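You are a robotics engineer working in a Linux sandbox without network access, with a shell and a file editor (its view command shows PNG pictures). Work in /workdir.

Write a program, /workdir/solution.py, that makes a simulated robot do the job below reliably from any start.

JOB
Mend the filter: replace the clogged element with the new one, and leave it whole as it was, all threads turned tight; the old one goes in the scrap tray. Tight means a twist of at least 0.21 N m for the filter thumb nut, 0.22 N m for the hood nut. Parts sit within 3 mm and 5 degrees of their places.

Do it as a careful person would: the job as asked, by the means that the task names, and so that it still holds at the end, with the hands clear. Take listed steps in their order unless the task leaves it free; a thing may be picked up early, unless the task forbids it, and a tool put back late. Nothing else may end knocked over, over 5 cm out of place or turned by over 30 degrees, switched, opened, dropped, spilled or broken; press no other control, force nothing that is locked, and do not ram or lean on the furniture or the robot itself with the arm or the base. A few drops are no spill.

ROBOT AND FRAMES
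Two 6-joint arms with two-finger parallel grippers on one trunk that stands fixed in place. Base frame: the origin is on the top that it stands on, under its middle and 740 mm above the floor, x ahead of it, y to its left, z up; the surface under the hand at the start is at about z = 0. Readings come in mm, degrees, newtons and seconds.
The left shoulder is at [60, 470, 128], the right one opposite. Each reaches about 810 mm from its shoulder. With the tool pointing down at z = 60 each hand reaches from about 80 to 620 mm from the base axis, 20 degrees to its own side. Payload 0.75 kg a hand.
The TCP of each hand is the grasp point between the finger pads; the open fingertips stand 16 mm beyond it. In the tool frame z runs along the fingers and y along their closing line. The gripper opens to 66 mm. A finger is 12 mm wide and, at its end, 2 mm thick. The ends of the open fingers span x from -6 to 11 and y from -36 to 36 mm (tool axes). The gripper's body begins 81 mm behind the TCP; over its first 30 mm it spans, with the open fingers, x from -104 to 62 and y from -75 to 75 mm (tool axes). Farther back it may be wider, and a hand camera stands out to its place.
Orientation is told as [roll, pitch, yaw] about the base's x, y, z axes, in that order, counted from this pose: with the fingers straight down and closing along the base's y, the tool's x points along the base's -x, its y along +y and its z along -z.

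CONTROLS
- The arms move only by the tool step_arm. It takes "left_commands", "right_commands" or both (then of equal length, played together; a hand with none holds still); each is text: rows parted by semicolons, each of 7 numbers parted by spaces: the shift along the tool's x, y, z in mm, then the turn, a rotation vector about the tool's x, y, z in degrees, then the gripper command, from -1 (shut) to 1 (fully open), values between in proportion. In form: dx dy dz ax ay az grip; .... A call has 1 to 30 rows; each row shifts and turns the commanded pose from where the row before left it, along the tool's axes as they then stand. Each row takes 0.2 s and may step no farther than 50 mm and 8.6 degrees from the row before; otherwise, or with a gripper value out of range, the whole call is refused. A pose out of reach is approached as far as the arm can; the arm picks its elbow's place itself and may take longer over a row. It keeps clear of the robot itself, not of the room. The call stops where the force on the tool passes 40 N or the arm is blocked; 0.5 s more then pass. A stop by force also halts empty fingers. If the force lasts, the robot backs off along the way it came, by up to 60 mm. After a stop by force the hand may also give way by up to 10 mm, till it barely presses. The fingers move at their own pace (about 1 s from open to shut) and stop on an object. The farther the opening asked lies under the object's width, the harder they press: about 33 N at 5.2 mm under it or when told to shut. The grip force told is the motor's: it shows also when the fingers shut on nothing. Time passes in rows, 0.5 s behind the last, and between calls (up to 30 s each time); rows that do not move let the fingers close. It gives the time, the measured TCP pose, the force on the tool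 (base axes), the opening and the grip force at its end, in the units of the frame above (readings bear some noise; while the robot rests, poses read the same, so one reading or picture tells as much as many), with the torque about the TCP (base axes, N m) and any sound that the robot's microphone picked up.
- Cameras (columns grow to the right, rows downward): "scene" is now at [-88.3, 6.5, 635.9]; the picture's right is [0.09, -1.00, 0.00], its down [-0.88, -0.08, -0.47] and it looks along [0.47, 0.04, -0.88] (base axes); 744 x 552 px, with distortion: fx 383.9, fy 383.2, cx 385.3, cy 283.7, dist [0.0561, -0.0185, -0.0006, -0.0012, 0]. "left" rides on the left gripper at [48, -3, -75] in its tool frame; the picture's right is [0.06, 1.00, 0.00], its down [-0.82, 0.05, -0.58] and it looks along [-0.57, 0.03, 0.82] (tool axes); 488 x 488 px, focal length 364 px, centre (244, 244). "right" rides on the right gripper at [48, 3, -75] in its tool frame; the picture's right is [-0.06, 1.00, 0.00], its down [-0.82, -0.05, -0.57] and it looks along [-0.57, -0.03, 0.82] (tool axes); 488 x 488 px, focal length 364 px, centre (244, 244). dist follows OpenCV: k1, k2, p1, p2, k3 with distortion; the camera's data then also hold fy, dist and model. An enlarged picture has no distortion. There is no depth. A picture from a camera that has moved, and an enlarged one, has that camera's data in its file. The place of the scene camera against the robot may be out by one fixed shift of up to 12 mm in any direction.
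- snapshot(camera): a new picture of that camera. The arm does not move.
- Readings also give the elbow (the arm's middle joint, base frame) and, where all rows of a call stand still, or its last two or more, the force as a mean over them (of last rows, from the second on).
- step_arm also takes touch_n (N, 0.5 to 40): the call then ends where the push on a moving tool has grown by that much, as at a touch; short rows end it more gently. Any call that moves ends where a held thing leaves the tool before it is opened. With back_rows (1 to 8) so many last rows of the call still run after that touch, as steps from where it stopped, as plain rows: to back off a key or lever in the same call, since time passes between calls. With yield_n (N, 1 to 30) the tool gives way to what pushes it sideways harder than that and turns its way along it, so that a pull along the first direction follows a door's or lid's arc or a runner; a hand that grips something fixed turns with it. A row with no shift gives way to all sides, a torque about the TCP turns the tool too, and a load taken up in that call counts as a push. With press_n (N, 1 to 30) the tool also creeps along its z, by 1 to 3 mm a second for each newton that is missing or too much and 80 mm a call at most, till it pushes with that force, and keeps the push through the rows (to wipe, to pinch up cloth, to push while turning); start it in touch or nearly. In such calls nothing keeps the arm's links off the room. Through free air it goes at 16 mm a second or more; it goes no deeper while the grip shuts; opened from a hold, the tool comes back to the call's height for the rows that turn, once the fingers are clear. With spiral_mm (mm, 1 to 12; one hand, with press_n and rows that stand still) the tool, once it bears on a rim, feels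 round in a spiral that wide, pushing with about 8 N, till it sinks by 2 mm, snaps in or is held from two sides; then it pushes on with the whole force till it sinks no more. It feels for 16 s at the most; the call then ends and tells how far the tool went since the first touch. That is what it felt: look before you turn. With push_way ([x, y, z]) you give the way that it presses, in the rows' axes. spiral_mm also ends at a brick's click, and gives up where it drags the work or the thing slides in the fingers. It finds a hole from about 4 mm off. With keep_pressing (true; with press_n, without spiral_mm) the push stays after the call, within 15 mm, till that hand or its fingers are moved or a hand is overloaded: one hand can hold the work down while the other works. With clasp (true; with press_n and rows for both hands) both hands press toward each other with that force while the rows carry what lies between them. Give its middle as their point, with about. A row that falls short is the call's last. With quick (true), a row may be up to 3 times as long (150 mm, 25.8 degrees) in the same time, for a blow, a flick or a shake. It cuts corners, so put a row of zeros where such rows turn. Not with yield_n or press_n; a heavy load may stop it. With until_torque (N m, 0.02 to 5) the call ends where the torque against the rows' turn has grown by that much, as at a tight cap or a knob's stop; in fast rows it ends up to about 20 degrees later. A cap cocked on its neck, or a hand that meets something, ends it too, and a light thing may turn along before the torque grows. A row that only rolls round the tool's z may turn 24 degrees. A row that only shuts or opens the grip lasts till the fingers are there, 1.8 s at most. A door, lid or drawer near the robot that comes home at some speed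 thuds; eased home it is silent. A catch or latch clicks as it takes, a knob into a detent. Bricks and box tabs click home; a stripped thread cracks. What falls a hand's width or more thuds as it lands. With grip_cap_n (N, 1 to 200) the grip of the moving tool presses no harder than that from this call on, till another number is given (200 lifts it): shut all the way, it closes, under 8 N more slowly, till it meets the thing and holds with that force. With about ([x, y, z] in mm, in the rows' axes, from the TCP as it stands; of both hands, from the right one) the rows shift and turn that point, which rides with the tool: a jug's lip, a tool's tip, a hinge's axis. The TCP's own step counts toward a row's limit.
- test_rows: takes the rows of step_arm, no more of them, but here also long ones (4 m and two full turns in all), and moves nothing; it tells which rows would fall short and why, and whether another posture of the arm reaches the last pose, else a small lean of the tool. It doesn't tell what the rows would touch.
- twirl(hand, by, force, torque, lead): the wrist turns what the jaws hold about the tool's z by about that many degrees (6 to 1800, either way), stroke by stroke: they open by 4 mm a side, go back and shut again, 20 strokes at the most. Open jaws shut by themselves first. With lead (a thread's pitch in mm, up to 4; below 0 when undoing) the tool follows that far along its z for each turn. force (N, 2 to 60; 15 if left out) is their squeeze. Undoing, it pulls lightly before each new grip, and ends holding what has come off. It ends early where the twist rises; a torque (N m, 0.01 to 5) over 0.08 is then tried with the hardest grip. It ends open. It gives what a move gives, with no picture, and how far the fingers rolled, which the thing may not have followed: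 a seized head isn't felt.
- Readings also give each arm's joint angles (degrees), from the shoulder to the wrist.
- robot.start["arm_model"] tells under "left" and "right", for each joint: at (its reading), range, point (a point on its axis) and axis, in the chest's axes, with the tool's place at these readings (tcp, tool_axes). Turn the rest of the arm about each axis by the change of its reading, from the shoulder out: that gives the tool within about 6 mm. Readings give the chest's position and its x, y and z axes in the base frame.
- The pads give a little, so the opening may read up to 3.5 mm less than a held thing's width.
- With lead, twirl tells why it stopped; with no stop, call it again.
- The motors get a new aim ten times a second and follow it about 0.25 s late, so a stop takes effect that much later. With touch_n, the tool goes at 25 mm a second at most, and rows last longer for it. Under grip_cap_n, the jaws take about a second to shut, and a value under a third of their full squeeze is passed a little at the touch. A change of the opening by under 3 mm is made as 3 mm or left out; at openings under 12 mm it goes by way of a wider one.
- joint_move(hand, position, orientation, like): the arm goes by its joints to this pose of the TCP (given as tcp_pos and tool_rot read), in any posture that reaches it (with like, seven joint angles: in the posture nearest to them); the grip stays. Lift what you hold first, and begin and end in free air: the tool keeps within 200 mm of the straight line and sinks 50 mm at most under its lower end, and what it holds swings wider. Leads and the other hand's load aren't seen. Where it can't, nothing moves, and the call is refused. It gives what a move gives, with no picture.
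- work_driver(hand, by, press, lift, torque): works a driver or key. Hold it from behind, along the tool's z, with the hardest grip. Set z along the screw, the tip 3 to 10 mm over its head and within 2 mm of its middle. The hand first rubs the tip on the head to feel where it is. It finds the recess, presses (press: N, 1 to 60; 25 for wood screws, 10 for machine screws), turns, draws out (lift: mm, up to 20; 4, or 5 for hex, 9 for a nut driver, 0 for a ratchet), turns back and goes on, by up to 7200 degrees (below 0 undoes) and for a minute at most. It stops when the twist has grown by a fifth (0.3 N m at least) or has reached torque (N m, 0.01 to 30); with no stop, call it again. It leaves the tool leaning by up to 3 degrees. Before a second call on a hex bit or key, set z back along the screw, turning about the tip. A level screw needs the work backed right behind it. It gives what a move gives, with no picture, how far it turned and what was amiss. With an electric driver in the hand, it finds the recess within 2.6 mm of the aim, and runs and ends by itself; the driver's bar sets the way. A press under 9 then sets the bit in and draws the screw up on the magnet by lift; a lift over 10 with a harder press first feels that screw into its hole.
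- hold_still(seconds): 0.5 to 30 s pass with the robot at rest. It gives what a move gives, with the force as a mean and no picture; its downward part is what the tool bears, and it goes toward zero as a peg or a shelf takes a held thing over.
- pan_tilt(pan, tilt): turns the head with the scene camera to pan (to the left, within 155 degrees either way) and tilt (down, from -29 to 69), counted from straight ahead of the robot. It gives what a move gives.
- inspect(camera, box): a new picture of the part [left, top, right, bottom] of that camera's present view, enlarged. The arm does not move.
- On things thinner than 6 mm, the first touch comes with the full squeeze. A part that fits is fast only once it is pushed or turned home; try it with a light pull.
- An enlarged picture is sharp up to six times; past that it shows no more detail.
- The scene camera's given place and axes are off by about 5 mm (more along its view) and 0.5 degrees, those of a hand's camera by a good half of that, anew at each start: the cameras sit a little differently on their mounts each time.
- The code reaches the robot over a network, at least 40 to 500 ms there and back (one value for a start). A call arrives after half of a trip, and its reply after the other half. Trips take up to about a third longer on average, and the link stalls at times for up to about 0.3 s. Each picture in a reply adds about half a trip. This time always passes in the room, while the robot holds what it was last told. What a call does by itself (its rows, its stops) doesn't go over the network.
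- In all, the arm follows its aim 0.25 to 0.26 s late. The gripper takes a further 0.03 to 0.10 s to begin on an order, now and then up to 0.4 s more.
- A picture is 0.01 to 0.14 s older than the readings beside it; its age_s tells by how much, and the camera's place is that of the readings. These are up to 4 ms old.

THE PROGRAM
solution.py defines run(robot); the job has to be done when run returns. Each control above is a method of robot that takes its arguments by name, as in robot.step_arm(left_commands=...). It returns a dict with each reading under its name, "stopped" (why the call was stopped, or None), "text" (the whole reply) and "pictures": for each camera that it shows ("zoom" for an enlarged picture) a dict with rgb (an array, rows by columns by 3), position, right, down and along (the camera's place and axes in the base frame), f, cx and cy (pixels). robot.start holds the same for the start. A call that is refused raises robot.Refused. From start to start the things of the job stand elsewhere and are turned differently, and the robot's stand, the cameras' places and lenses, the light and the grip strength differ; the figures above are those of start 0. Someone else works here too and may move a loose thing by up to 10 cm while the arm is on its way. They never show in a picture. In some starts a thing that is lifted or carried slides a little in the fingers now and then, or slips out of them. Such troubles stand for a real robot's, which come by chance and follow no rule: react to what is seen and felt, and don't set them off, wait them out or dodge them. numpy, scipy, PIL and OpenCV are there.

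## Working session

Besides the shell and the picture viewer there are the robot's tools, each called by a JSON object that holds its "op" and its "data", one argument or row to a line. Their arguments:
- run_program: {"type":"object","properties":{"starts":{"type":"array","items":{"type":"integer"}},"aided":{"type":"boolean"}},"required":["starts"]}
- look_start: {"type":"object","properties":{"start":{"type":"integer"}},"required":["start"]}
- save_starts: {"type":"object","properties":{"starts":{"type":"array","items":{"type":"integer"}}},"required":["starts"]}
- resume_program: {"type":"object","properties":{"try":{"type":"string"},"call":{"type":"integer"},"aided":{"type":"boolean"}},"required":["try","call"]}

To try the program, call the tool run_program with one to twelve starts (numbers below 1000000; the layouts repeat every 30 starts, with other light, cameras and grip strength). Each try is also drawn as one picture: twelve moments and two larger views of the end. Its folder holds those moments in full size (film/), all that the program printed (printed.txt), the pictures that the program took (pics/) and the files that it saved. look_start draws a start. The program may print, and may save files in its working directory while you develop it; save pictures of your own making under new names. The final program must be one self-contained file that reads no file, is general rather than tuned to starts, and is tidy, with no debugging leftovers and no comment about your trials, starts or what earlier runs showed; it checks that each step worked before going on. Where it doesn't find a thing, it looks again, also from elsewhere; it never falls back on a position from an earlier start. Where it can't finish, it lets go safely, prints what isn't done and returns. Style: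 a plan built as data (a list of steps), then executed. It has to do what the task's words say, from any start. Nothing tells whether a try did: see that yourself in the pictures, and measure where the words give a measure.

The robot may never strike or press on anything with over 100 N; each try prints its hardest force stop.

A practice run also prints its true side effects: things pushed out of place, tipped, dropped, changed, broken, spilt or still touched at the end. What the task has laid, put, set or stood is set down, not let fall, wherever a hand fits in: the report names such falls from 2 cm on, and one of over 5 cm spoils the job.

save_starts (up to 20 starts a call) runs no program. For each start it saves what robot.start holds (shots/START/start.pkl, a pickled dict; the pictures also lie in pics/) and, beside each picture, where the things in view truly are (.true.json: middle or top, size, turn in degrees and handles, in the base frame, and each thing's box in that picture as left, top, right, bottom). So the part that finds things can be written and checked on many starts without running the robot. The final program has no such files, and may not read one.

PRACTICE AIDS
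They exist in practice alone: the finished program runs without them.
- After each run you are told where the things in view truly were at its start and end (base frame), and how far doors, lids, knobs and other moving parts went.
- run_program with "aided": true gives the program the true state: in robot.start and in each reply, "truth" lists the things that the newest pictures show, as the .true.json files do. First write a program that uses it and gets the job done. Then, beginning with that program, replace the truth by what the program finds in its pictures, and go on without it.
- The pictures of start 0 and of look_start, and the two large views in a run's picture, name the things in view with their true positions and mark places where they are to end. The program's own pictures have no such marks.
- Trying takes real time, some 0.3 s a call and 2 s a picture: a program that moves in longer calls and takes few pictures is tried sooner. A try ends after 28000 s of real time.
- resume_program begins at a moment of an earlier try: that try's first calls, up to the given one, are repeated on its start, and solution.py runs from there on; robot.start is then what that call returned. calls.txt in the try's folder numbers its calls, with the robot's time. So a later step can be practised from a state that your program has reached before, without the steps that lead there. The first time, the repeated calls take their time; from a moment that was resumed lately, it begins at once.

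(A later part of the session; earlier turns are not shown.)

```bash
cd /workdir/dev && cat build.sh && ls src && cat src/0*.py src/1_geometry.py src/2_parts.py
```

```text
#!/bin/bash
# usage: build.sh [tail files...]  -> ../solution.py ; always refreshes lib.py
cd /workdir/dev
cat src/*.py > lib.py
cat lib.py "$@" > ../solution.py
1_geometry.py
2_parts.py
3_vision.py
4_arm.py
5_bench.py
"""Mend the mist filter: take it apart, swap the clogged element for the new one, build it up again.

Lengths are in mm, angles in degrees, forces in N. Poses are 4 x 4 matrices; a part's frame lies
in the middle of its underside, with z along its axis.
"""
from dataclasses import dataclass
from functools import cached_property
from itertools import product

import cv2
import numpy as np
from numpy.linalg import inv, norm
from scipy.spatial import ConvexHull
from scipy.spatial.transform import Rotation


class Trouble(Exception):
    """A step did not work out."""


# ---------------------------------------------------------------- geometry

UP = np.array([0.0, 0.0, 1.0])
FINGERS_DOWN = np.diag([-1.0, 1.0, -1.0])


def pose(place=(0, 0, 0), axes=np.eye(3)):
    matrix = np.eye(4)
    matrix[:3, :3], matrix[:3, 3] = axes, place
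    return matrix


def standing(place, heading=0.0):
    return pose(place, spin(2, heading))


def spin(axis, degrees):
    """Rotation matrix about axis 0, 1 or 2."""
    c, s = np.cos(np.radians(degrees)), np.sin(np.radians(degrees))
    i, j = (axis + 1) % 3, (axis + 2) % 3
    matrix = np.eye(3)
    matrix[i, i], matrix[i, j], matrix[j, i], matrix[j, j] = c, -s, s, c
    return matrix


def turned(vector):
    return Rotation.from_rotvec(vector, degrees=True).as_matrix()


def turn_of(axes):
    return Rotation.from_matrix(axes).as_rotvec(degrees=True)


def carried(frame, points):
    """Points given in a frame, told in that frame's parent."""
    return np.asarray(points, float) @ frame[:3, :3].T + frame[:3, 3]


def shifted(frame, by):
    return pose(frame[:3, 3] + by, frame[:3, :3])


def nudged(frame, change):
    """The frame shifted by change[:3] and turned about its origin by change[3:], in the parent's axes."""
    return pose(frame[:3, 3] + change[:3], turned(change[3:6]) @ frame[:3, :3])


def squared(frame, toward):
    """The frame spun about its own z till its y points as nearly as it can that way."""
    x = np.cross(toward, frame[:3, 2])
    x /= norm(x)
    return pose(frame[:3, 3], np.c_[x, np.cross(frame[:3, 2], x), frame[:3, 2]])


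def tilt_of(frame):
    return np.degrees(np.arccos(np.clip(frame[2, 2], -1, 1)))


def bearing(vector):
    return np.degrees(np.arctan2(vector[1], vector[0]))


def tool_axes(heading, lean=0.0):
    """Fingers down, the camera looking toward the heading, the fingertips leaning that way too."""
    return spin(2, heading) @ spin(1, -lean) @ FINGERS_DOWN


def between(start, end, share):
    turn = turn_of(end[:3, :3] @ start[:3, :3].T)
    return nudged(start, share * np.r_[end[:3, 3] - start[:3, 3], turn])


# ---------------------------------------------------------------- the things of the job

@dataclass(frozen=True)
class Shape:
    """A thing as a pile of round tiers (radius, from z, to z) and a convex block."""
    name: str
    tiers: tuple = ()
    block: tuple = ()           # the block's corners
    rings: tuple = ()           # further round edges that it shows: (radius, z)
    lines: tuple = ()           # straight edges that it shows: (from, to)
    clear: tuple = ()           # tiers of clear plastic

    @cached_property
    def hull(self):
        """Points on its outside."""
        rim = np.array([spin(2, angle)[:, 0] for angle in range(0, 360, 30)])
        rims = [rim * radius + z * UP for radius, *ends in self.tiers + self.clear for z in ends]
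        return np.vstack(rims + [np.reshape(self.block, (-1, 3))])

    @cached_property
    def faces(self):
        return ConvexHull(self.block).equations

    @property
    def height(self):
        return self.hull[:, 2].max()

    @property
    def radius(self):
        return norm(self.hull[:, :2], axis=1).max()

    def gaps(self, points):
        """How far points, given in its own frame, lie outside it."""
        out, z = norm(points[:, :2], axis=1), points[:, 2]
        gaps = [(points @ self.faces[:, :3].T + self.faces[:, 3]).max(1)] if self.block else []
        for radius, foot, top in self.tiers + self.clear:
            beyond = np.stack([out - radius, np.maximum(foot - z, z - top)])
            gaps.append(norm(np.maximum(beyond, 0), axis=0) + np.minimum(beyond.max(0), 0))
        return np.min(gaps, 0)


@dataclass(frozen=True)
class Part(Shape):
    """A part of the filter, and how it is handled."""
    seat: float = 0.0           # height of its underside in the whole filter
    width: float = 0.0          # where the fingers take it
    tips: float = 0.0           # height of the fingertips then, over its underside
    leans: tuple = (0,)         # of the hand that puts it on or takes it off
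    weight: float = 0.3
    pitch: float = 0.0          # a nut's thread
    tight: float = 0.0          # and the twist that it needs, in N m

    def grip(self, lean):
        """The tool's pose in the part's frame."""
        axes = tool_axes(0, lean)
        return pose(self.tips * UP - axes @ [0.7 if self.pitch else 2, 0, TIP], axes)


def rectangle(x, y, z):
    return ((x, y, z), (-x, y, z), (-x, -y, z), (x, -y, z))


def outline(corners):
    return tuple(zip(corners, corners[1:] + corners[:1]))


TIP = 16.5                      # the fingertips' reach beyond the TCP
ROD_TOP = 157.0
SPIGOT_TOP = 35.0               # the boss on the base that centres the element
TRAY_FLOOR = 4.0

BASE = Shape("filter base", ((40, 6, 20), (32.1, 20, 28), (11.7, 28, 34.7), (4, 34.7, 116.6), (2.9, 116.6, 156)),
             block=rectangle(50, 65, 0) + rectangle(50, 65, 10), lines=outline(rectangle(49.8, 65, 6)))
TRAY = Shape("scrap tray", block=rectangle(70, 55, 0) + rectangle(70, 55, 30))
LEAFLET = Shape("leaflet", block=tuple((x, y, z) for x, z in ((0, 0), (153, 265), (193, 0)) for y in (-210, 210)))
POLE = Shape("camera pole", ((48, 0, 10), (32, 10, 450)))
PLINTH = Shape("foot of an arm", ((105, 0, 25), (75, 25, 150)))

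ELEMENT = dict(tiers=((25, 0.4, 3), (24.4, 3, 41.4), (25, 41.4, 44.5)), rings=((12.65, 44.2),),
               seat=28, width=50, tips=34, leans=(28, 35, 42))
OLD_ELEMENT = Part("clogged element", **ELEMENT)
NEW_ELEMENT = Part("new element", **ELEMENT)
BAFFLE = Part("baffle disc", ((27, 0.4, 8.5),), rings=((4.6, 8.3),), seat=73, width=54, tips=2.5)
CHARCOAL = Part("charcoal cartridge", ((23, 0.4, 19.6),), rings=((4.6, 19.3),), seat=82, width=46, tips=6)
CLAMP = Part("clamp disc", ((20, 0.4, 8.6),), rings=((4.7, 8.4),), seat=102, width=40, tips=2.5)
THUMB_NUT = Part("filter thumb nut", ((8, 0, 3.3), (13.8, 3.3, 13.6)), rings=((5.2, 13.6),),
                 seat=111, width=28, tips=4, pitch=1.25, tight=0.21)
HOOD = Part("filter hood", ((37.5, 110.5, 115), (13.9, 115, 130)), rings=((4.3, 130),), clear=((37.5, 0, 110.5),),
            seat=20, width=28, tips=118.5, leans=(20, 28), weight=1.0)
HOOD_NUT = Part("hood nut", ((9, 0, 7), (17.6, 7, 18.2), (16, 18.2, 20)), seat=150, width=36, tips=6, pitch=1.0, tight=0.22)
AS_FOUND = (OLD_ELEMENT, BAFFLE, CHARCOAL, CLAMP, THUMB_NUT, HOOD, HOOD_NUT)

cat: 'src/0*.py': No such file or directory
```

```bash
cd /workdir/dev && cat src/3_vision.py
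```

```text
# ---------------------------------------------------------------- seeing

class View:
    """A picture with its camera. The mask tells which pixels show the room, not the fingers."""

    def __init__(self, picture, frame=None):
        self.picture, self.rgb = picture, np.asarray(picture["rgb"], np.float32)
        self.frame = camera_frame(picture) if frame is None else frame
        self.focal = np.array([picture["f"], picture.get("fy", picture["f"])], float)
        self.centre = np.array([picture["cx"], picture["cy"]], float) - 0.5
        self.distortion = np.array(picture.get("dist", np.zeros(5)), float)
        self.smooth = cv2.GaussianBlur(self.rgb, (0, 0), 0.7)
        self.mask = np.zeros(self.rgb.shape[:2], np.uint8)
        self.mask[3:-3, 3:-3] = 1
        self.slopes = {}

    def project(self, points, frame=None):
        frame = self.frame if frame is None else frame
        local = (points - frame[:3, 3]) @ frame[:3, :3]
        flat = local[..., :2] / np.maximum(local[..., 2:], 1.0)
        if self.distortion.any():
            square = np.minimum((flat ** 2).sum(-1, keepdims=True), 3.0)
            flat = flat * (1 + square * (self.distortion[0] + square * self.distortion[1]))
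        return flat * self.focal + self.centre

    def ground(self, pixels, height=0.0):
        """The points at this height that the pixels show."""
        matrix = np.array([[self.focal[0], 0, self.centre[0]], [0, self.focal[1], self.centre[1]], [0, 0, 1]])
        flat = cv2.undistortPoints(np.reshape(pixels, (-1, 1, 2)).astype(float), matrix, self.distortion)[:, 0]
        rays = np.c_[flat, np.ones(len(flat))] @ self.frame[:3, :3].T
        return self.frame[:3, 3] + rays * (height - self.frame[2, 3]) / np.minimum(rays[:, 2:], -0.05)

    def across(self, points, tangents):
        """Pixels of edge points, and the unit vectors across the edge there."""
        pixels = self.project(points)
        along = self.project(points + 0.1 * tangents) - pixels
        along /= norm(along, axis=-1, keepdims=True) + 1e-12
        return pixels, np.stack([-along[..., 1], along[..., 0]], -1)

    def cells(self, pixels):
        rows, columns = self.mask.shape
        whole = np.rint(pixels).astype(int)
        return np.clip(whole[..., 1], 0, rows - 1), np.clip(whole[..., 0], 0, columns - 1)

    def shows(self, pixels):
        return self.mask[self.cells(pixels)] > 0

    def scale_at(self, point):
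        """Pixels a millimetre."""
        return self.focal[0] / max((point - self.frame[:3, 3]) @ self.frame[:3, 2], 20.0)

    def slope(self, blur):
        """Per pixel: strength of the edge times (cos, sin) of twice its normal's angle."""
        if blur not in self.slopes:
            image = cv2.GaussianBlur(np.log(self.rgb + 25), (0, 0), blur)
            dx, dy = (cv2.Sobel(image, -1, *order) * blur / 8 for order in ((1, 0), (0, 1)))
            field = np.stack([(dx * dx - dy * dy).mean(2), 2 * (dx * dy).mean(2)], -1)
            size = norm(field, axis=2, keepdims=True) + 1e-12
            self.slopes[blur] = field / size * np.minimum(np.sqrt(size) / 0.05, 1) * self.mask[..., None]
        return self.slopes[blur]

    def nearest_edges(self, pixels, normals, reach):
        """How far along each normal the picture's edge lies, and whether there is one."""
        steps = np.arange(-np.ceil(reach) - 1, np.ceil(reach) + 1.1, 0.5)
        sideways = normals[:, ::-1] * [1, -1]
        profile = 0
        for aside in (-1.2, 0, 1.2):
            spots = ((pixels + aside * sideways)[:, None] + normals[:, None] * steps[:, None]).astype(np.float32)
            profile = profile + cv2.remap(self.smooth, spots, None, cv2.INTER_LINEAR, borderMode=cv2.BORDER_REPLICATE) / 3
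        jump = norm(profile[:, 2:] - profile[:, :-2], axis=2)
        before, here, after = jump[:, :-2], jump[:, 1:-1], jump[:, 2:]
        contrast = here / (profile[:, 2:-2].mean(2) + 25)
        merit = np.minimum(contrast, 0.2) * ((here >= before) & (here > after)) * np.exp(-(steps[2:-2] / reach) ** 2)
        best = np.arange(len(pixels)), merit.argmax(1)
        fine = (before - after)[best] / np.minimum((before + after - 2 * here)[best], -1e-6)
        return steps[2:-2][best[1]] + np.clip(fine, -1, 1) / 4, (merit[best] > 0) & (contrast[best] > 0.04)


def camera_frame(picture):
    left, _, right = np.linalg.svd(np.array([picture["right"], picture["down"], picture["along"]], float).T)
    return pose(picture["position"], left @ right)


def edge_points(shape, eye, gap):
    """Points on a shape's edges and outline as seen from the eye, about gap apart, and their tangents."""
    points, tangents = [], []
    lines, rings = list(shape.lines), list(shape.rings)
    for radius, foot, top in shape.tiers:
        rings += [(radius, foot), (radius, top)] if top - foot > 2 else [(radius, top)]
        if top - foot > 4:
            half = np.degrees(np.arccos(min(radius / max(norm(eye[:2]), 1e-6), 1.0)))
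            for side in (-half, half):
                rim = spin(2, bearing(eye) + side)[:, 0] * radius
                lines.append((rim + foot * UP, rim + top * UP))
    for radius, z in rings:
        angle = np.linspace(0, 2 * np.pi, max(int(2 * np.pi * radius / gap), 12), endpoint=False)
        points.append(np.stack([radius * np.cos(angle), radius * np.sin(angle), z + 0 * angle], 1))
        tangents.append(np.stack([-np.sin(angle), np.cos(angle), 0 * angle], 1))
    for start, end in lines:
        way = np.subtract(end, start)
        shares = np.linspace(0, 1, max(int(norm(way) / gap), 2) + 2)[1:-1, None]
        points.append(start + shares * way)
        tangents.append(np.tile(way / norm(way), (len(shares), 1)))
    return np.vstack(points), np.vstack(tangents)


def hidden(points, eye, things):
    """Which points lie behind or within one of the things, each a (shape, frame)."""
    covered = np.zeros(len(points), bool)
    for shape, frame in things:
        back = inv(frame)
        start = carried(back, eye)
        rays = carried(back, points) - start + 1e-9
        square, dot = (rays[:, :2] ** 2).sum(1), rays[:, :2] @ start[:2]
        for radius, foot, top in shape.tiers:
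            root = dot ** 2 - square * (start[:2] @ start[:2] - (radius - 0.3) ** 2)
            half = np.sqrt(np.maximum(root, 0))
            ends = (np.array([[foot - 0.01], [top - 0.2]]) - start[2]) / rays[:, 2]
            enter = np.maximum(np.maximum((-dot - half) / square, ends.min(0)), 0)
            leave = np.minimum(np.minimum((-dot + half) / square, ends.max(0)), 1)
            covered |= (root > 0) & (enter < leave - 0.002)
    return covered


def visible_edges(view, things, others=(), gap=2.5):
    """The edge points of the things that neither they nor the others hide, with their tangents."""
    eye = view.frame[:3, 3]
    points, tangents = [], []
    for shape, frame in things:
        own, along = edge_points(shape, carried(inv(frame), eye), gap)
        points.append(carried(frame, own))
        tangents.append(along @ frame[:3, :3].T)
    points, tangents = np.vstack(points), np.vstack(tangents)
    seen = ~hidden(points, eye, list(things) + list(others))
    return points[seen], tangents[seen]


def best_shift(view, points, tangents, shifts, grid):
    """Of the shifts, which lie grid apart, the one that lays the edges best on the picture's, and its score."""
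    middle = shifts.mean(0)
    _, normals = view.across(points + middle, tangents)
    doubled = np.stack([normals[:, 0] ** 2 - normals[:, 1] ** 2, 2 * normals[:, 0] * normals[:, 1]], -1)
    blur = max(round(0.6 * grid * view.scale_at(points.mean(0) + middle) * 2) / 2, 1.0)
    cells = view.cells(view.project(points + shifts[:, None]))
    counted = np.maximum(view.mask[cells].sum(1), 0.6 * len(points))
    scores = (view.slope(blur)[cells] * doubled).sum((1, 2)) / counted
    return shifts[scores.argmax()], scores.max()


def lattice(reach, grid):
    """Shifts up to reach = (x, y, z) either way."""
    steps = [np.arange(-(r // grid), r // grid + 1) * grid for r in reach]
    return np.stack(np.meshgrid(*steps), -1).reshape(-1, 3).astype(float)


@dataclass
class Match:
    """Edge points of a model and the lines in a picture on which they were found."""
    view: View
    points: np.ndarray
    spots: np.ndarray
    normals: np.ndarray
    sought: int

    def misses(self, move=np.eye(4), camera=None):
        return ((self.view.project(carried(move, self.points), camera) - self.spots) * self.normals).sum(1)


def match_edges(view, points, tangents, reach):
    pixels, normals = view.across(points, tangents)
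    shown = view.shows(pixels)
    if shown.sum() < 12:
        return Match(view, points[:0], pixels[:0], normals[:0], 12)
    points, pixels, normals = points[shown], pixels[shown], normals[shown]
    off, found = view.nearest_edges(pixels, normals, reach)
    return Match(view, points[found], (pixels + normals * off[:, None])[found], normals[found], len(points))


def solve(misses, start, doubt, noise, expected=0.0):
    """Robust fit of values to misses, in pixels, which count less beyond noise.

    The values are expected with the covariance `doubt`. Gives them and their new covariance.
    """
    values, known = np.array(start, float), inv(doubt)
    for _ in range(4):
        now = misses(values)
        slopes = np.stack([(misses(values + step) - now) * 1e3 for step in np.eye(len(values)) * 1e-3], 1)
        weights = 1 / (1 + (now / noise) ** 2) / (3 * noise) ** 2
        doubt = inv(slopes.T * weights @ slopes + known)
        values -= doubt @ (slopes.T * weights @ now + known @ (values - expected))
    return values, doubt


def spread(*sizes):
    """Covariance of independent values of these likely sizes."""
    return np.diag(np.square(np.hstack(sizes)))


def fit(view, things, leeway, others=(), reaches=(5, 3, 2, 1.5, 1.5)):
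    """Move the things as one, within the leeway, onto the picture's edges.

    Gives the move and the share of their edges that the picture bears out.
    """
    shape, frame = things[0]
    pivot = pose(carried(frame, UP * shape.height / 2))
    change, back = np.zeros(6), inv(pivot)
    for reach in reaches:
        move = nudged(pivot, change) @ back
        match = match_edges(view, *visible_edges(view, [(s, move @ f) for s, f in things], others), reach)
        if len(match.points) < 12:
            return move, 0.0
        undo = back @ inv(move)
        change, _ = solve(lambda x: match.misses(nudged(pivot, x) @ undo), change, spread(leeway), reach / 4)
    close = np.abs(match.misses(nudged(pivot, change) @ undo)) < 0.9
    return nudged(pivot, change) @ back, close.sum() / max(match.sought, 40)


def locate(view, things, reach, leeway, others=(), grid=1.5):
    """Search within reach = (x, y, z) of where the things are thought to be, then fit them."""
    points, tangents = visible_edges(view, things, others, 3.5)
    if len(points) < 12:
        return np.eye(4), 0.0
    jump = pose(best_shift(view, points, tangents, lattice(reach, grid), grid)[0])
    move, share = fit(view, [(shape, jump @ frame) for shape, frame in things], leeway, others)
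    return move @ jump, share


def finger_corners(width, side):
    """In the tool frame: the tip's far and near inner corners, its near outer one, and points up two edges."""
    corners = np.array([(-1.95, 0, 16.5), (7.65, 0.1, 16.5), (7.65, 1.95, 16.5), (12.7, 12.7, -8), (-22.5, 5.7, -40)])
    return (corners + [0, width / 2, 0]) * [1, side, 1]


def mask_fingers(view, tool, width):
    for side in (1, -1):
        far, near, outer, back, inner = finger_corners(width, side)
        outline = [far, near, outer, outer + 2.2 * (back - outer), (0, side * (width / 2 + 30), -55), far + 1.4 * (inner - far)]
        polygon = np.rint(view.project(carried(tool, outline))).astype(np.int32)
        cv2.fillPoly(view.mask, [polygon], 0)
        cv2.polylines(view.mask, [polygon], True, 0, 7)


def camera_on_tool(picture, given, width):
    """Where a hand camera truly sits on its tool, found from the fingers in its picture."""
    view, edges = View(picture, given), []
    for side in (1, -1):
        far, near, outer, back, inner = finger_corners(width, side)
        edges += [(near, far), (outer, back), (far, inner)]
    points, tangents = edge_points(Shape("fingers", lines=tuple(edges)), UP, 1.2)
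    start = np.r_[-best_shift(view, points, tangents, lattice((8, 8, 8), 1.0), 1.0)[0], 0, 0, 0]
    change = start
    for reach in (5, 3, 2, 1.5):
        view.frame = nudged(given, change)
        match = match_edges(view, points, tangents, reach)
        change, _ = solve(lambda x: match.misses(camera=nudged(given, x)), change, spread([3] * 3, [0.25] * 3), reach / 4)
    share = (np.abs(match.misses(camera=nudged(given, change))) < 0.9).sum() / match.sought
    return nudged(given, change), share
```

```bash
cd /workdir/dev && cat src/4_arm.py src/5_bench.py
```

```text
# ---------------------------------------------------------------- the arms

UPPER_ARM, FOREARM, HAND, ELBOW_CRANK = 305.85, 300.0, 199.7, 11.23
FLANGE = spin(1, 90)
LOWEST = np.array([-170, -95, 30, -170, 15, -168])          # joint angles that moves keep within
HIGHEST = np.array([170, 66, 170, 170, 122, 168])
STIFFNESS = np.array([1.3, 2.3, 3.2, 0.4, 1.3, 0.15])       # N m a degree
FINE = np.array([0.11, 0.11, 0.15, 0.28, 0.28, 1.0])        # degrees that move the tool by about 1 mm
STILL = np.zeros(3)
FULL_OPENING = 66.0
GAIN = 0.8


class Arm:
    """One arm, moved in joint angles with its sag and friction made up for.

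    A joint rests anywhere within a band round its command. `way` tells for each joint at which
    end of the band (-1 to 1) it is being pulled, and `aim` where the command is reckoned to stand.
    `errors`, six joint offsets and a shift, lead from the readings to the true pose.
    """

    def __init__(self, robot, side):
        self.robot, self.side = robot, side
        self.mirror = 1 if side == "right" else -1
        self.shoulder = np.array([60.0, -470.0 * self.mirror, 128.0])
        self.errors, self.doubt = np.zeros(9), spread([0.7, 0.7, 0.7, 1.7, 1.7, 1.7], [10, 10, 5])
        self.way, self.slack = np.zeros(6), np.ones(6)
        self.opening, self.load = FULL_OPENING, 0.0
        self.read(robot.start)
        self.given_mount = inv(self.forward(self.joints)) @ camera_frame(robot.start["pictures"][side])
        self.mount = self.given_mount
        self.resync()

    # kinematics

    def links(self, joints):
        """Points on and directions of the six axes, and the tool's pose."""
        waist = spin(2, self.mirror * joints[0])
        elbow = self.shoulder + waist @ spin(1, joints[1] + ELBOW_CRANK)[:, 2] * UPPER_ARM
        forearm = waist @ spin(1, joints[1] + joints[2] - 90)
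        wrist = elbow + forearm[:, 0] * FOREARM
        rolled = forearm @ spin(0, self.mirror * joints[3])
        hand = rolled @ spin(1, joints[4])
        tool = pose(wrist + hand[:, 0] * HAND, hand @ spin(0, self.mirror * joints[5]) @ FLANGE)
        axes = [self.mirror * UP, waist[:, 1], waist[:, 1], self.mirror * forearm[:, 0], rolled[:, 1], self.mirror * hand[:, 0]]
        return np.array([self.shoulder, self.shoulder, elbow, wrist, wrist, wrist]), np.array(axes), tool

    def forward(self, joints):
        return self.links(joints)[2]

    def inverse(self, tool):
        wrist = tool[:3, 3] - tool[:3, 2] * HAND - self.shoulder
        bend = np.arccos(np.clip((wrist @ wrist - UPPER_ARM ** 2 - FOREARM ** 2) / (2 * UPPER_ARM * FOREARM), -1, 1))
        slant = np.arctan2(norm(wrist[:2]), wrist[2]) - np.arctan2(FOREARM * np.sin(bend), UPPER_ARM + FOREARM * np.cos(bend))
        bend, slant = np.degrees([bend, slant])
        rest = (spin(2, bearing(wrist)) @ spin(1, slant + bend - 90)).T @ tool[:3, :3] @ FLANGE.T
        return np.array([self.mirror * bearing(wrist), slant - ELBOW_CRANK, bend + ELBOW_CRANK,
                         self.mirror * bearing([-rest[2, 0], rest[1, 0]]), tilt_of(rest[::-1, ::-1]),
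                         self.mirror * bearing([rest[0, 2], rest[0, 1]])])

    def tool_at(self, joints, errors=None):
        errors = self.errors if errors is None else errors
        return shifted(self.forward(joints + errors[:6]), errors[6:9])

    def joints_for(self, tool):
        return self.inverse(shifted(tool, -self.errors[6:])) - self.errors[:6]

    def reaches(self, tool):
        joints = self.joints_for(tool)
        return bool(np.all(joints > LOWEST) and np.all(joints < HIGHEST))

    def heading_to(self, place):
        return bearing(np.asarray(place)[:2] - self.shoulder[:2])

    @property
    def tool(self):
        return self.tool_at(self.joints)

    # sag and friction

    def give(self, joints, force):
        """How far the command has to lead each joint for the tool to push with this force."""
        points, axes, tool = self.links(joints)
        return np.cross(axes, tool[:3, 3] - points) @ force / 1000 / STIFFNESS

    def band(self, joints):
        """The middle and the half width of each joint's band."""
        points, _, tool = self.links(joints)
        out = [norm(p[:2] - self.shoulder[:2]) / 1000 for p in (points[2], points[3], tool[:3, 3])]
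        moment = 8.8 * out[0] * np.sign(joints[1] + ELBOW_CRANK) + 8.8 * out[1] + 2.6 * out[2]
        middle = np.array([0, -0.19 * moment, -0.4, 0, 0, 0]) + self.give(joints, self.load * UP)
        return middle, self.slack * [0.23, 0.58 + 0.08 * moment, 0.46, 0.2, 0.25, 0.2]

    def lead(self, joints, way):
        middle, half = self.band(joints)
        return middle + way * half

    def strain(self):
        """How far the command stands from the middle of each band, by the motors' torques in free air."""
        points, axes, _ = self.links(self.joints)
        torques = np.r_[np.cross(axes[:3], points[3] - points[:3]) @ self.force / 1000, axes[3:] @ self.torque]
        return ([0, 0.8, 0, 0, 0, 0] - torques) / STIFFNESS

    def resync(self):
        """Work out the standing command anew, after the robot has changed it."""
        self.way = np.clip(self.strain() / self.band(self.joints)[1], -1, 1)
        self.aim = self.joints + self.lead(self.joints, 0) + self.strain()

    def learn(self, moving):
        """Correct the reckoning in free air. Joints that have just been moving rest at the end of their band."""
        middle, half = self.band(self.joints)
        error = self.joints + middle + self.strain() - self.aim
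        self.aim = self.aim + error * (0.3 if np.abs(error).max() < 2 else 1)
        self.slack = np.clip(self.slack * (1 + 0.08 * moving * (self.strain() * self.way / half - 1)), 0.5, 1.6)

    # talking to the robot

    def read(self, reply):
        place, angles = reply[self.side + "_tcp_pos"], reply[self.side + "_tool_rot"]
        self.joints = self.inverse(pose(place, Rotation.from_euler("xyz", angles, degrees=True).as_matrix() @ FINGERS_DOWN))
        self.force = np.array(reply[self.side + "_ft_force"], float)
        self.torque = np.array(reply[self.side + "_wrist_torque"], float)
        self.width = reply[self.side + "_gripper_width"]
        self.stopped = reply["stopped"]

    def play(self, rows, **options):
        """Run rows of (shift, turn, opening). Tells whether they all ran."""
        for first in range(0, len(rows), 30):
            text = "; ".join(" ".join(f"{v:.4f}" for v in (*shift, *turn, 2 * opening / FULL_OPENING - 1))
                             for shift, turn, opening in rows[first:first + 30])
            self.read(self.robot.step_arm(**{self.side + "_commands": text}, **options))
            if self.stopped:
                self.resync()
                return False
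        return True

    def rows_to(self, aims):
        """Rows that take the command through these joint angles."""
        rows, last = [], self.forward(self.aim)
        for self.aim in aims:
            start, end = last, self.forward(self.aim)
            step = inv(start) @ end
            count = int(max(norm(step[:3, 3]) / 48, norm(turn_of(step[:3, :3])) / 8.4)) + 1
            for k in range(count):
                here = between(start, end, (k + 1) / count)
                step, last = inv(last) @ here, here
                rows.append((step[:3, 3], turn_of(step[:3, :3]), self.opening))
        return rows

    def rows_to_relax(self):
        """Rows that put the command in the middle of the bands, where the arm neither pushes nor creeps."""
        self.way = np.zeros(6)
        return self.rows_to([self.joints + self.lead(self.joints, self.way)])

    def rows_to_grip(self, opening):
        self.opening = float(np.clip(opening, 0, FULL_OPENING))
        return [(STILL, STILL, self.opening)] * 3

    def rows_to_roll(self, degrees, pace=23.0):
        """Rows that turn the hand about its own axis, clockwise as seen from the wrist."""
        count = int(abs(degrees) / pace) + 1
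        self.aim = self.aim + np.eye(6)[5] * self.mirror * degrees
        return [(STILL, UP * degrees / count, self.opening)] * count

    def relax(self):
        self.play(self.rows_to_relax())

    def shut(self):
        self.play(self.rows_to_grip(0))

    def release(self, opening=FULL_OPENING, roll=0.0):
        rows = self.rows_to_relax() + self.rows_to_grip(self.opening)[:2] + self.rows_to_grip(opening)
        self.play(rows + (self.rows_to_roll(roll) if roll else []))

    def follow(self, path, **options):
        """Lead the joints through the path, taking up their slack first. Tells whether all rows ran."""
        aims, last = [], self.joints
        for k, joints in enumerate(path):
            ahead = path[min(k + 2, len(path) - 1)] - last
            self.way = np.where(np.abs(ahead) > 0.3 * FINE, np.sign(ahead), self.way)
            if k == 0:
                aims.append(last + self.lead(last, 0.8 * self.way))
            aims.append(joints + self.lead(joints, self.way))
            last = joints
        return self.play(self.rows_to(aims), **options)

    def travel(self, path):
        """Follow the path through free air."""
        before = self.joints
        done = self.follow(path)
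        if done:
            self.learn((self.joints - before) * self.way > 0.5)
        return done

    def line(self, goal, pace, start=None):
        """Joint angles along the straight way to the goal, pace a row at most, eased at both ends."""
        start = self.tool if start is None else start
        length = max(norm(goal[:3, 3] - start[:3, 3]), 2 * norm(turn_of(goal[:3, :3] @ start[:3, :3].T)))
        return [self.joints_for(between(start, goal, share)) for share in eased(length, pace)]

    def miss(self, goal):
        """The shift and the turn that lead from the tool to the goal."""
        tool = self.tool
        return np.r_[goal[:3, 3] - tool[:3, 3], turn_of(goal[:3, :3] @ tool[:3, :3].T)]

    def close_in(self, goal, within=(0.7, 1.2)):
        """Creep up on a near goal, to within so much (sideways, up or down).

        The shoulder has by far the most slack, so the other joints make up for its small misses.
        A joint that turns round takes up less than its slack, so as not to overshoot.
        """
        unit = np.array([within[0], within[0], within[1], within[0], within[0], 3.0])
        for _ in range(8):
            before, miss = self.joints, self.miss(goal) / unit
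            if np.abs(miss).max() < 1:
                break
            points, axes, tool = self.links(before + self.errors[:6])
            effect = np.c_[np.radians(np.cross(axes, tool[:3, 3] - points)), axes].T / unit[:, None]
            steps = [np.linalg.lstsq(effect * used, miss, rcond=None)[0] for used in ([1, 0, 1, 1, 1, 1], [1] * 6)]
            step = steps[int(np.abs(miss - effect @ steps[0]).max() > 0.7)]
            step[norm(effect, axis=0) * np.abs(step) < 0.3] = 0
            turning = (step != 0) & (np.sign(step) != self.way)
            self.way = np.where(turning, np.sign(step), self.way)
            if not self.play(self.rows_to([GAIN * step + np.where(turning, before + self.lead(before, 0.8 * self.way), self.aim)])):
                return False
            self.learn((self.joints - before) * self.way > 0.4 * FINE)
        return True

    def go(self, goal, pace=8.0, within=(0.7, 1.2)):
        """Go straight to the goal through free air."""
        far = np.abs(self.miss(goal)).max() > 4
        return (not far or self.travel(self.line(goal, pace))) and self.close_in(goal, within)

    def feel(self, goal, lag=5.0, start=None):
        """Go toward the goal by short steps till something holds the tool back by `lag`. Tells whether it does."""
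        start = self.tool if start is None else start
        way = goal[:3, 3] - start[:3, 3]
        length, gone, last = norm(way), 0.0, self.joints
        while gone < length:
            behind = gone - (self.tool[:3, 3] - start[:3, 3]) @ way / length
            if behind > lag:
                return True
            gone = min(gone + max(lag + 1 - max(behind, 0), 2), length)
            joints = self.joints_for(between(start, goal, gone / length))
            self.way = np.where(np.abs(joints - last) > 0.2 * FINE, np.sign(joints - last), self.way)
            if not self.play(self.rows_to([q + self.lead(q, self.way) for q in ((last + joints) / 2, joints)])):
                return True
            last = joints
        return self.miss(goal)[:3] @ way / length > lag

    def look(self):
        picture = self.robot.snapshot(camera=self.side)["pictures"][self.side]
        self.joints = self.inverse(camera_frame(picture) @ inv(self.given_mount))
        view = View(picture, self.tool @ self.mount)
        view.picture, view.joints = picture, self.joints
        mask_fingers(view, self.tool, self.width)
        return view

    def calibrate(self, view, things, others=(), reach=(4, 4, 0), least=0.5):
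        """Correct the arm's errors by a picture of things whose place is known.

        Gives the share of their edges that the picture bears out; under `least` nothing changes.
        """
        def camera(x):
            return nudged(self.tool_at(view.joints, x) @ self.mount, x[9:])

        points, tangents = visible_edges(view, things, others, 3.5)
        if len(points) < 12:
            return 0.0
        expected, doubt = np.r_[self.errors, np.zeros(6)], spread(np.zeros(9), [0.3] * 3, [0.15] * 3)
        doubt[:9, :9] = self.doubt
        values = expected.copy()
        values[6:9] -= best_shift(view, points, tangents, lattice(reach, 1.5), 1.5)[0]
        for near in (8, 5, 3, 2, 1.5, 1.5):
            view.frame = camera(values)
            match = match_edges(view, *visible_edges(view, things, others), near)
            values, left = solve(lambda x: match.misses(camera=camera(x)), values, doubt, near / 4, expected)
        share = (np.abs(match.misses(camera=camera(values))) < 0.9).sum() / max(match.sought, 40)
        if share >= least:
            self.errors, self.doubt = values[:9], left[:9, :9]
        view.frame = camera(values if share >= least else expected)
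        return share


def eased(length, pace):
    """Shares of a way, one a row, starting and ending gently."""
    rising, step = [], min(1.5, pace)
    while 2 * sum(rising) < length:
        rising.append(step)
        step = min(2 * step, pace)
    steps = np.array(rising + rising[::-1] if length > 1.5 else [1.0])
    return np.cumsum(steps) / steps.sum()


# ---------------------------------------------------------------- the bench

WORK_AREA = np.array([300.0, 0, 0]), (400, 620, 0)          # its middle and how far it reaches


class Overview:
    """A view's pixels sorted by colour into bare table, the red of the tray, and the rest."""

    def __init__(self, view):
        self.view = view
        tone = np.log(cv2.GaussianBlur(view.rgb, (0, 0), 1.2) + 10)
        pixels = view.project(WORK_AREA[0] + lattice((250, 400, 0), 10))
        tone -= np.median(tone[view.cells(pixels[view.shows(pixels)])], 0)
        red, blue = tone[..., 0] - tone[..., 1], tone[..., 2] - tone[..., :2].mean(2)
        self.bare = (np.abs(red) < 0.07) & (np.abs(blue) < 0.05) & (tone.mean(2) > -0.6)
        self.red = (red > 0.5) & (red > -1.5 * blue) & (view.mask > 0)

    def shows_bare(self, points):
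        return self.bare[self.view.cells(self.view.project(points))]

    def best_place(self, inside, outside, places, headings):
        """Where a thing stands, given points that lie on it and points beside it that show bare table."""
        solid, best = ~self.bare & ~self.red, (-1.0, None)
        for heading in headings:
            on, beside = (points @ spin(2, heading).T + places[:, None] for points in (inside, outside))
            scores = solid[self.view.cells(self.view.project(on))].mean(1) * self.shows_bare(beside).mean(1)
            best = max(best, (scores.max(), standing(places[scores.argmax()], heading)), key=lambda pair: pair[0])
        return best

    def filter(self):
        plate = lattice((40, 56, 0), 8) + 6 * UP
        column = lattice((0, 25, 60), 12) + 85 * UP
        beside = [(x, y, 0) for x, y, _ in lattice((64, 80, 0), 16) if x == -64 or abs(y) == 80]
        return self.best_place(np.vstack([plate, column]), np.array(beside), WORK_AREA[0] + lattice((250, 400, 0), 6), [0])

    def leaflet(self):
        def rim(inset):
            slant = np.array([0.5, 0, 0.866])
            foot = [inset * slant + [0, y, 0] for y in range(-200, 201, 20)]
            return np.array(foot + [up * slant + [0, side * (210 - inset), 0] for up in range(20, 160, 20) for side in (-1, 1)])

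        _, rough = self.best_place(rim(16), rim(-16), [500, 0, 0] + lattice((300, 500, 0), 16), range(-45, 46, 5))
        return self.best_place(rim(5), rim(-5), rough[:3, 3] + lattice((18, 18, 0), 3), bearing(rough[:, 0]) + np.arange(-5, 6))

    def tray(self):
        """The frame of what shows of the tray, and that patch's length and width."""
        count, labels, sizes, _ = cv2.connectedComponentsWithStats(self.red.astype(np.uint8))
        if count < 2:
            return None, (0, 0)
        pixels = np.argwhere(labels == 1 + sizes[1:, cv2.CC_STAT_AREA].argmax())[:, ::-1]
        middle, sides, heading = cv2.minAreaRect(self.view.ground(pixels, 25)[:, :2].astype(np.float32))
        return standing((*middle, 0), heading + 90 * (sides[0] < sides[1])), sorted(sides)[::-1]

    def strays(self, known):
        """Places of small things on the table other than the known ones, each a (shape, frame)."""
        view = self.view
        solid = (~self.bare & ~self.red & (view.mask > 0)).astype(np.uint8)
        for shape, frame in known:
            corners = cv2.convexHull(np.rint(view.project(carried(frame, shape.hull))).astype(np.int32))
            cv2.fillConvexPoly(solid, corners, 0)
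            cv2.polylines(solid, [corners], True, 0, 5)
        solid = cv2.morphologyEx(solid, cv2.MORPH_OPEN, np.ones((5, 5), np.uint8))
        _, _, sizes, middles = cv2.connectedComponentsWithStats(solid)
        places = view.ground(middles, 10) * [1, 1, 0]
        return [place for place, area in zip(places[1:], sizes[1:, cv2.CC_STAT_AREA])
                if 10 < np.sqrt(area) / view.scale_at(place) < 140 and np.all(np.abs(place - WORK_AREA[0]) <= WORK_AREA[1])]
```

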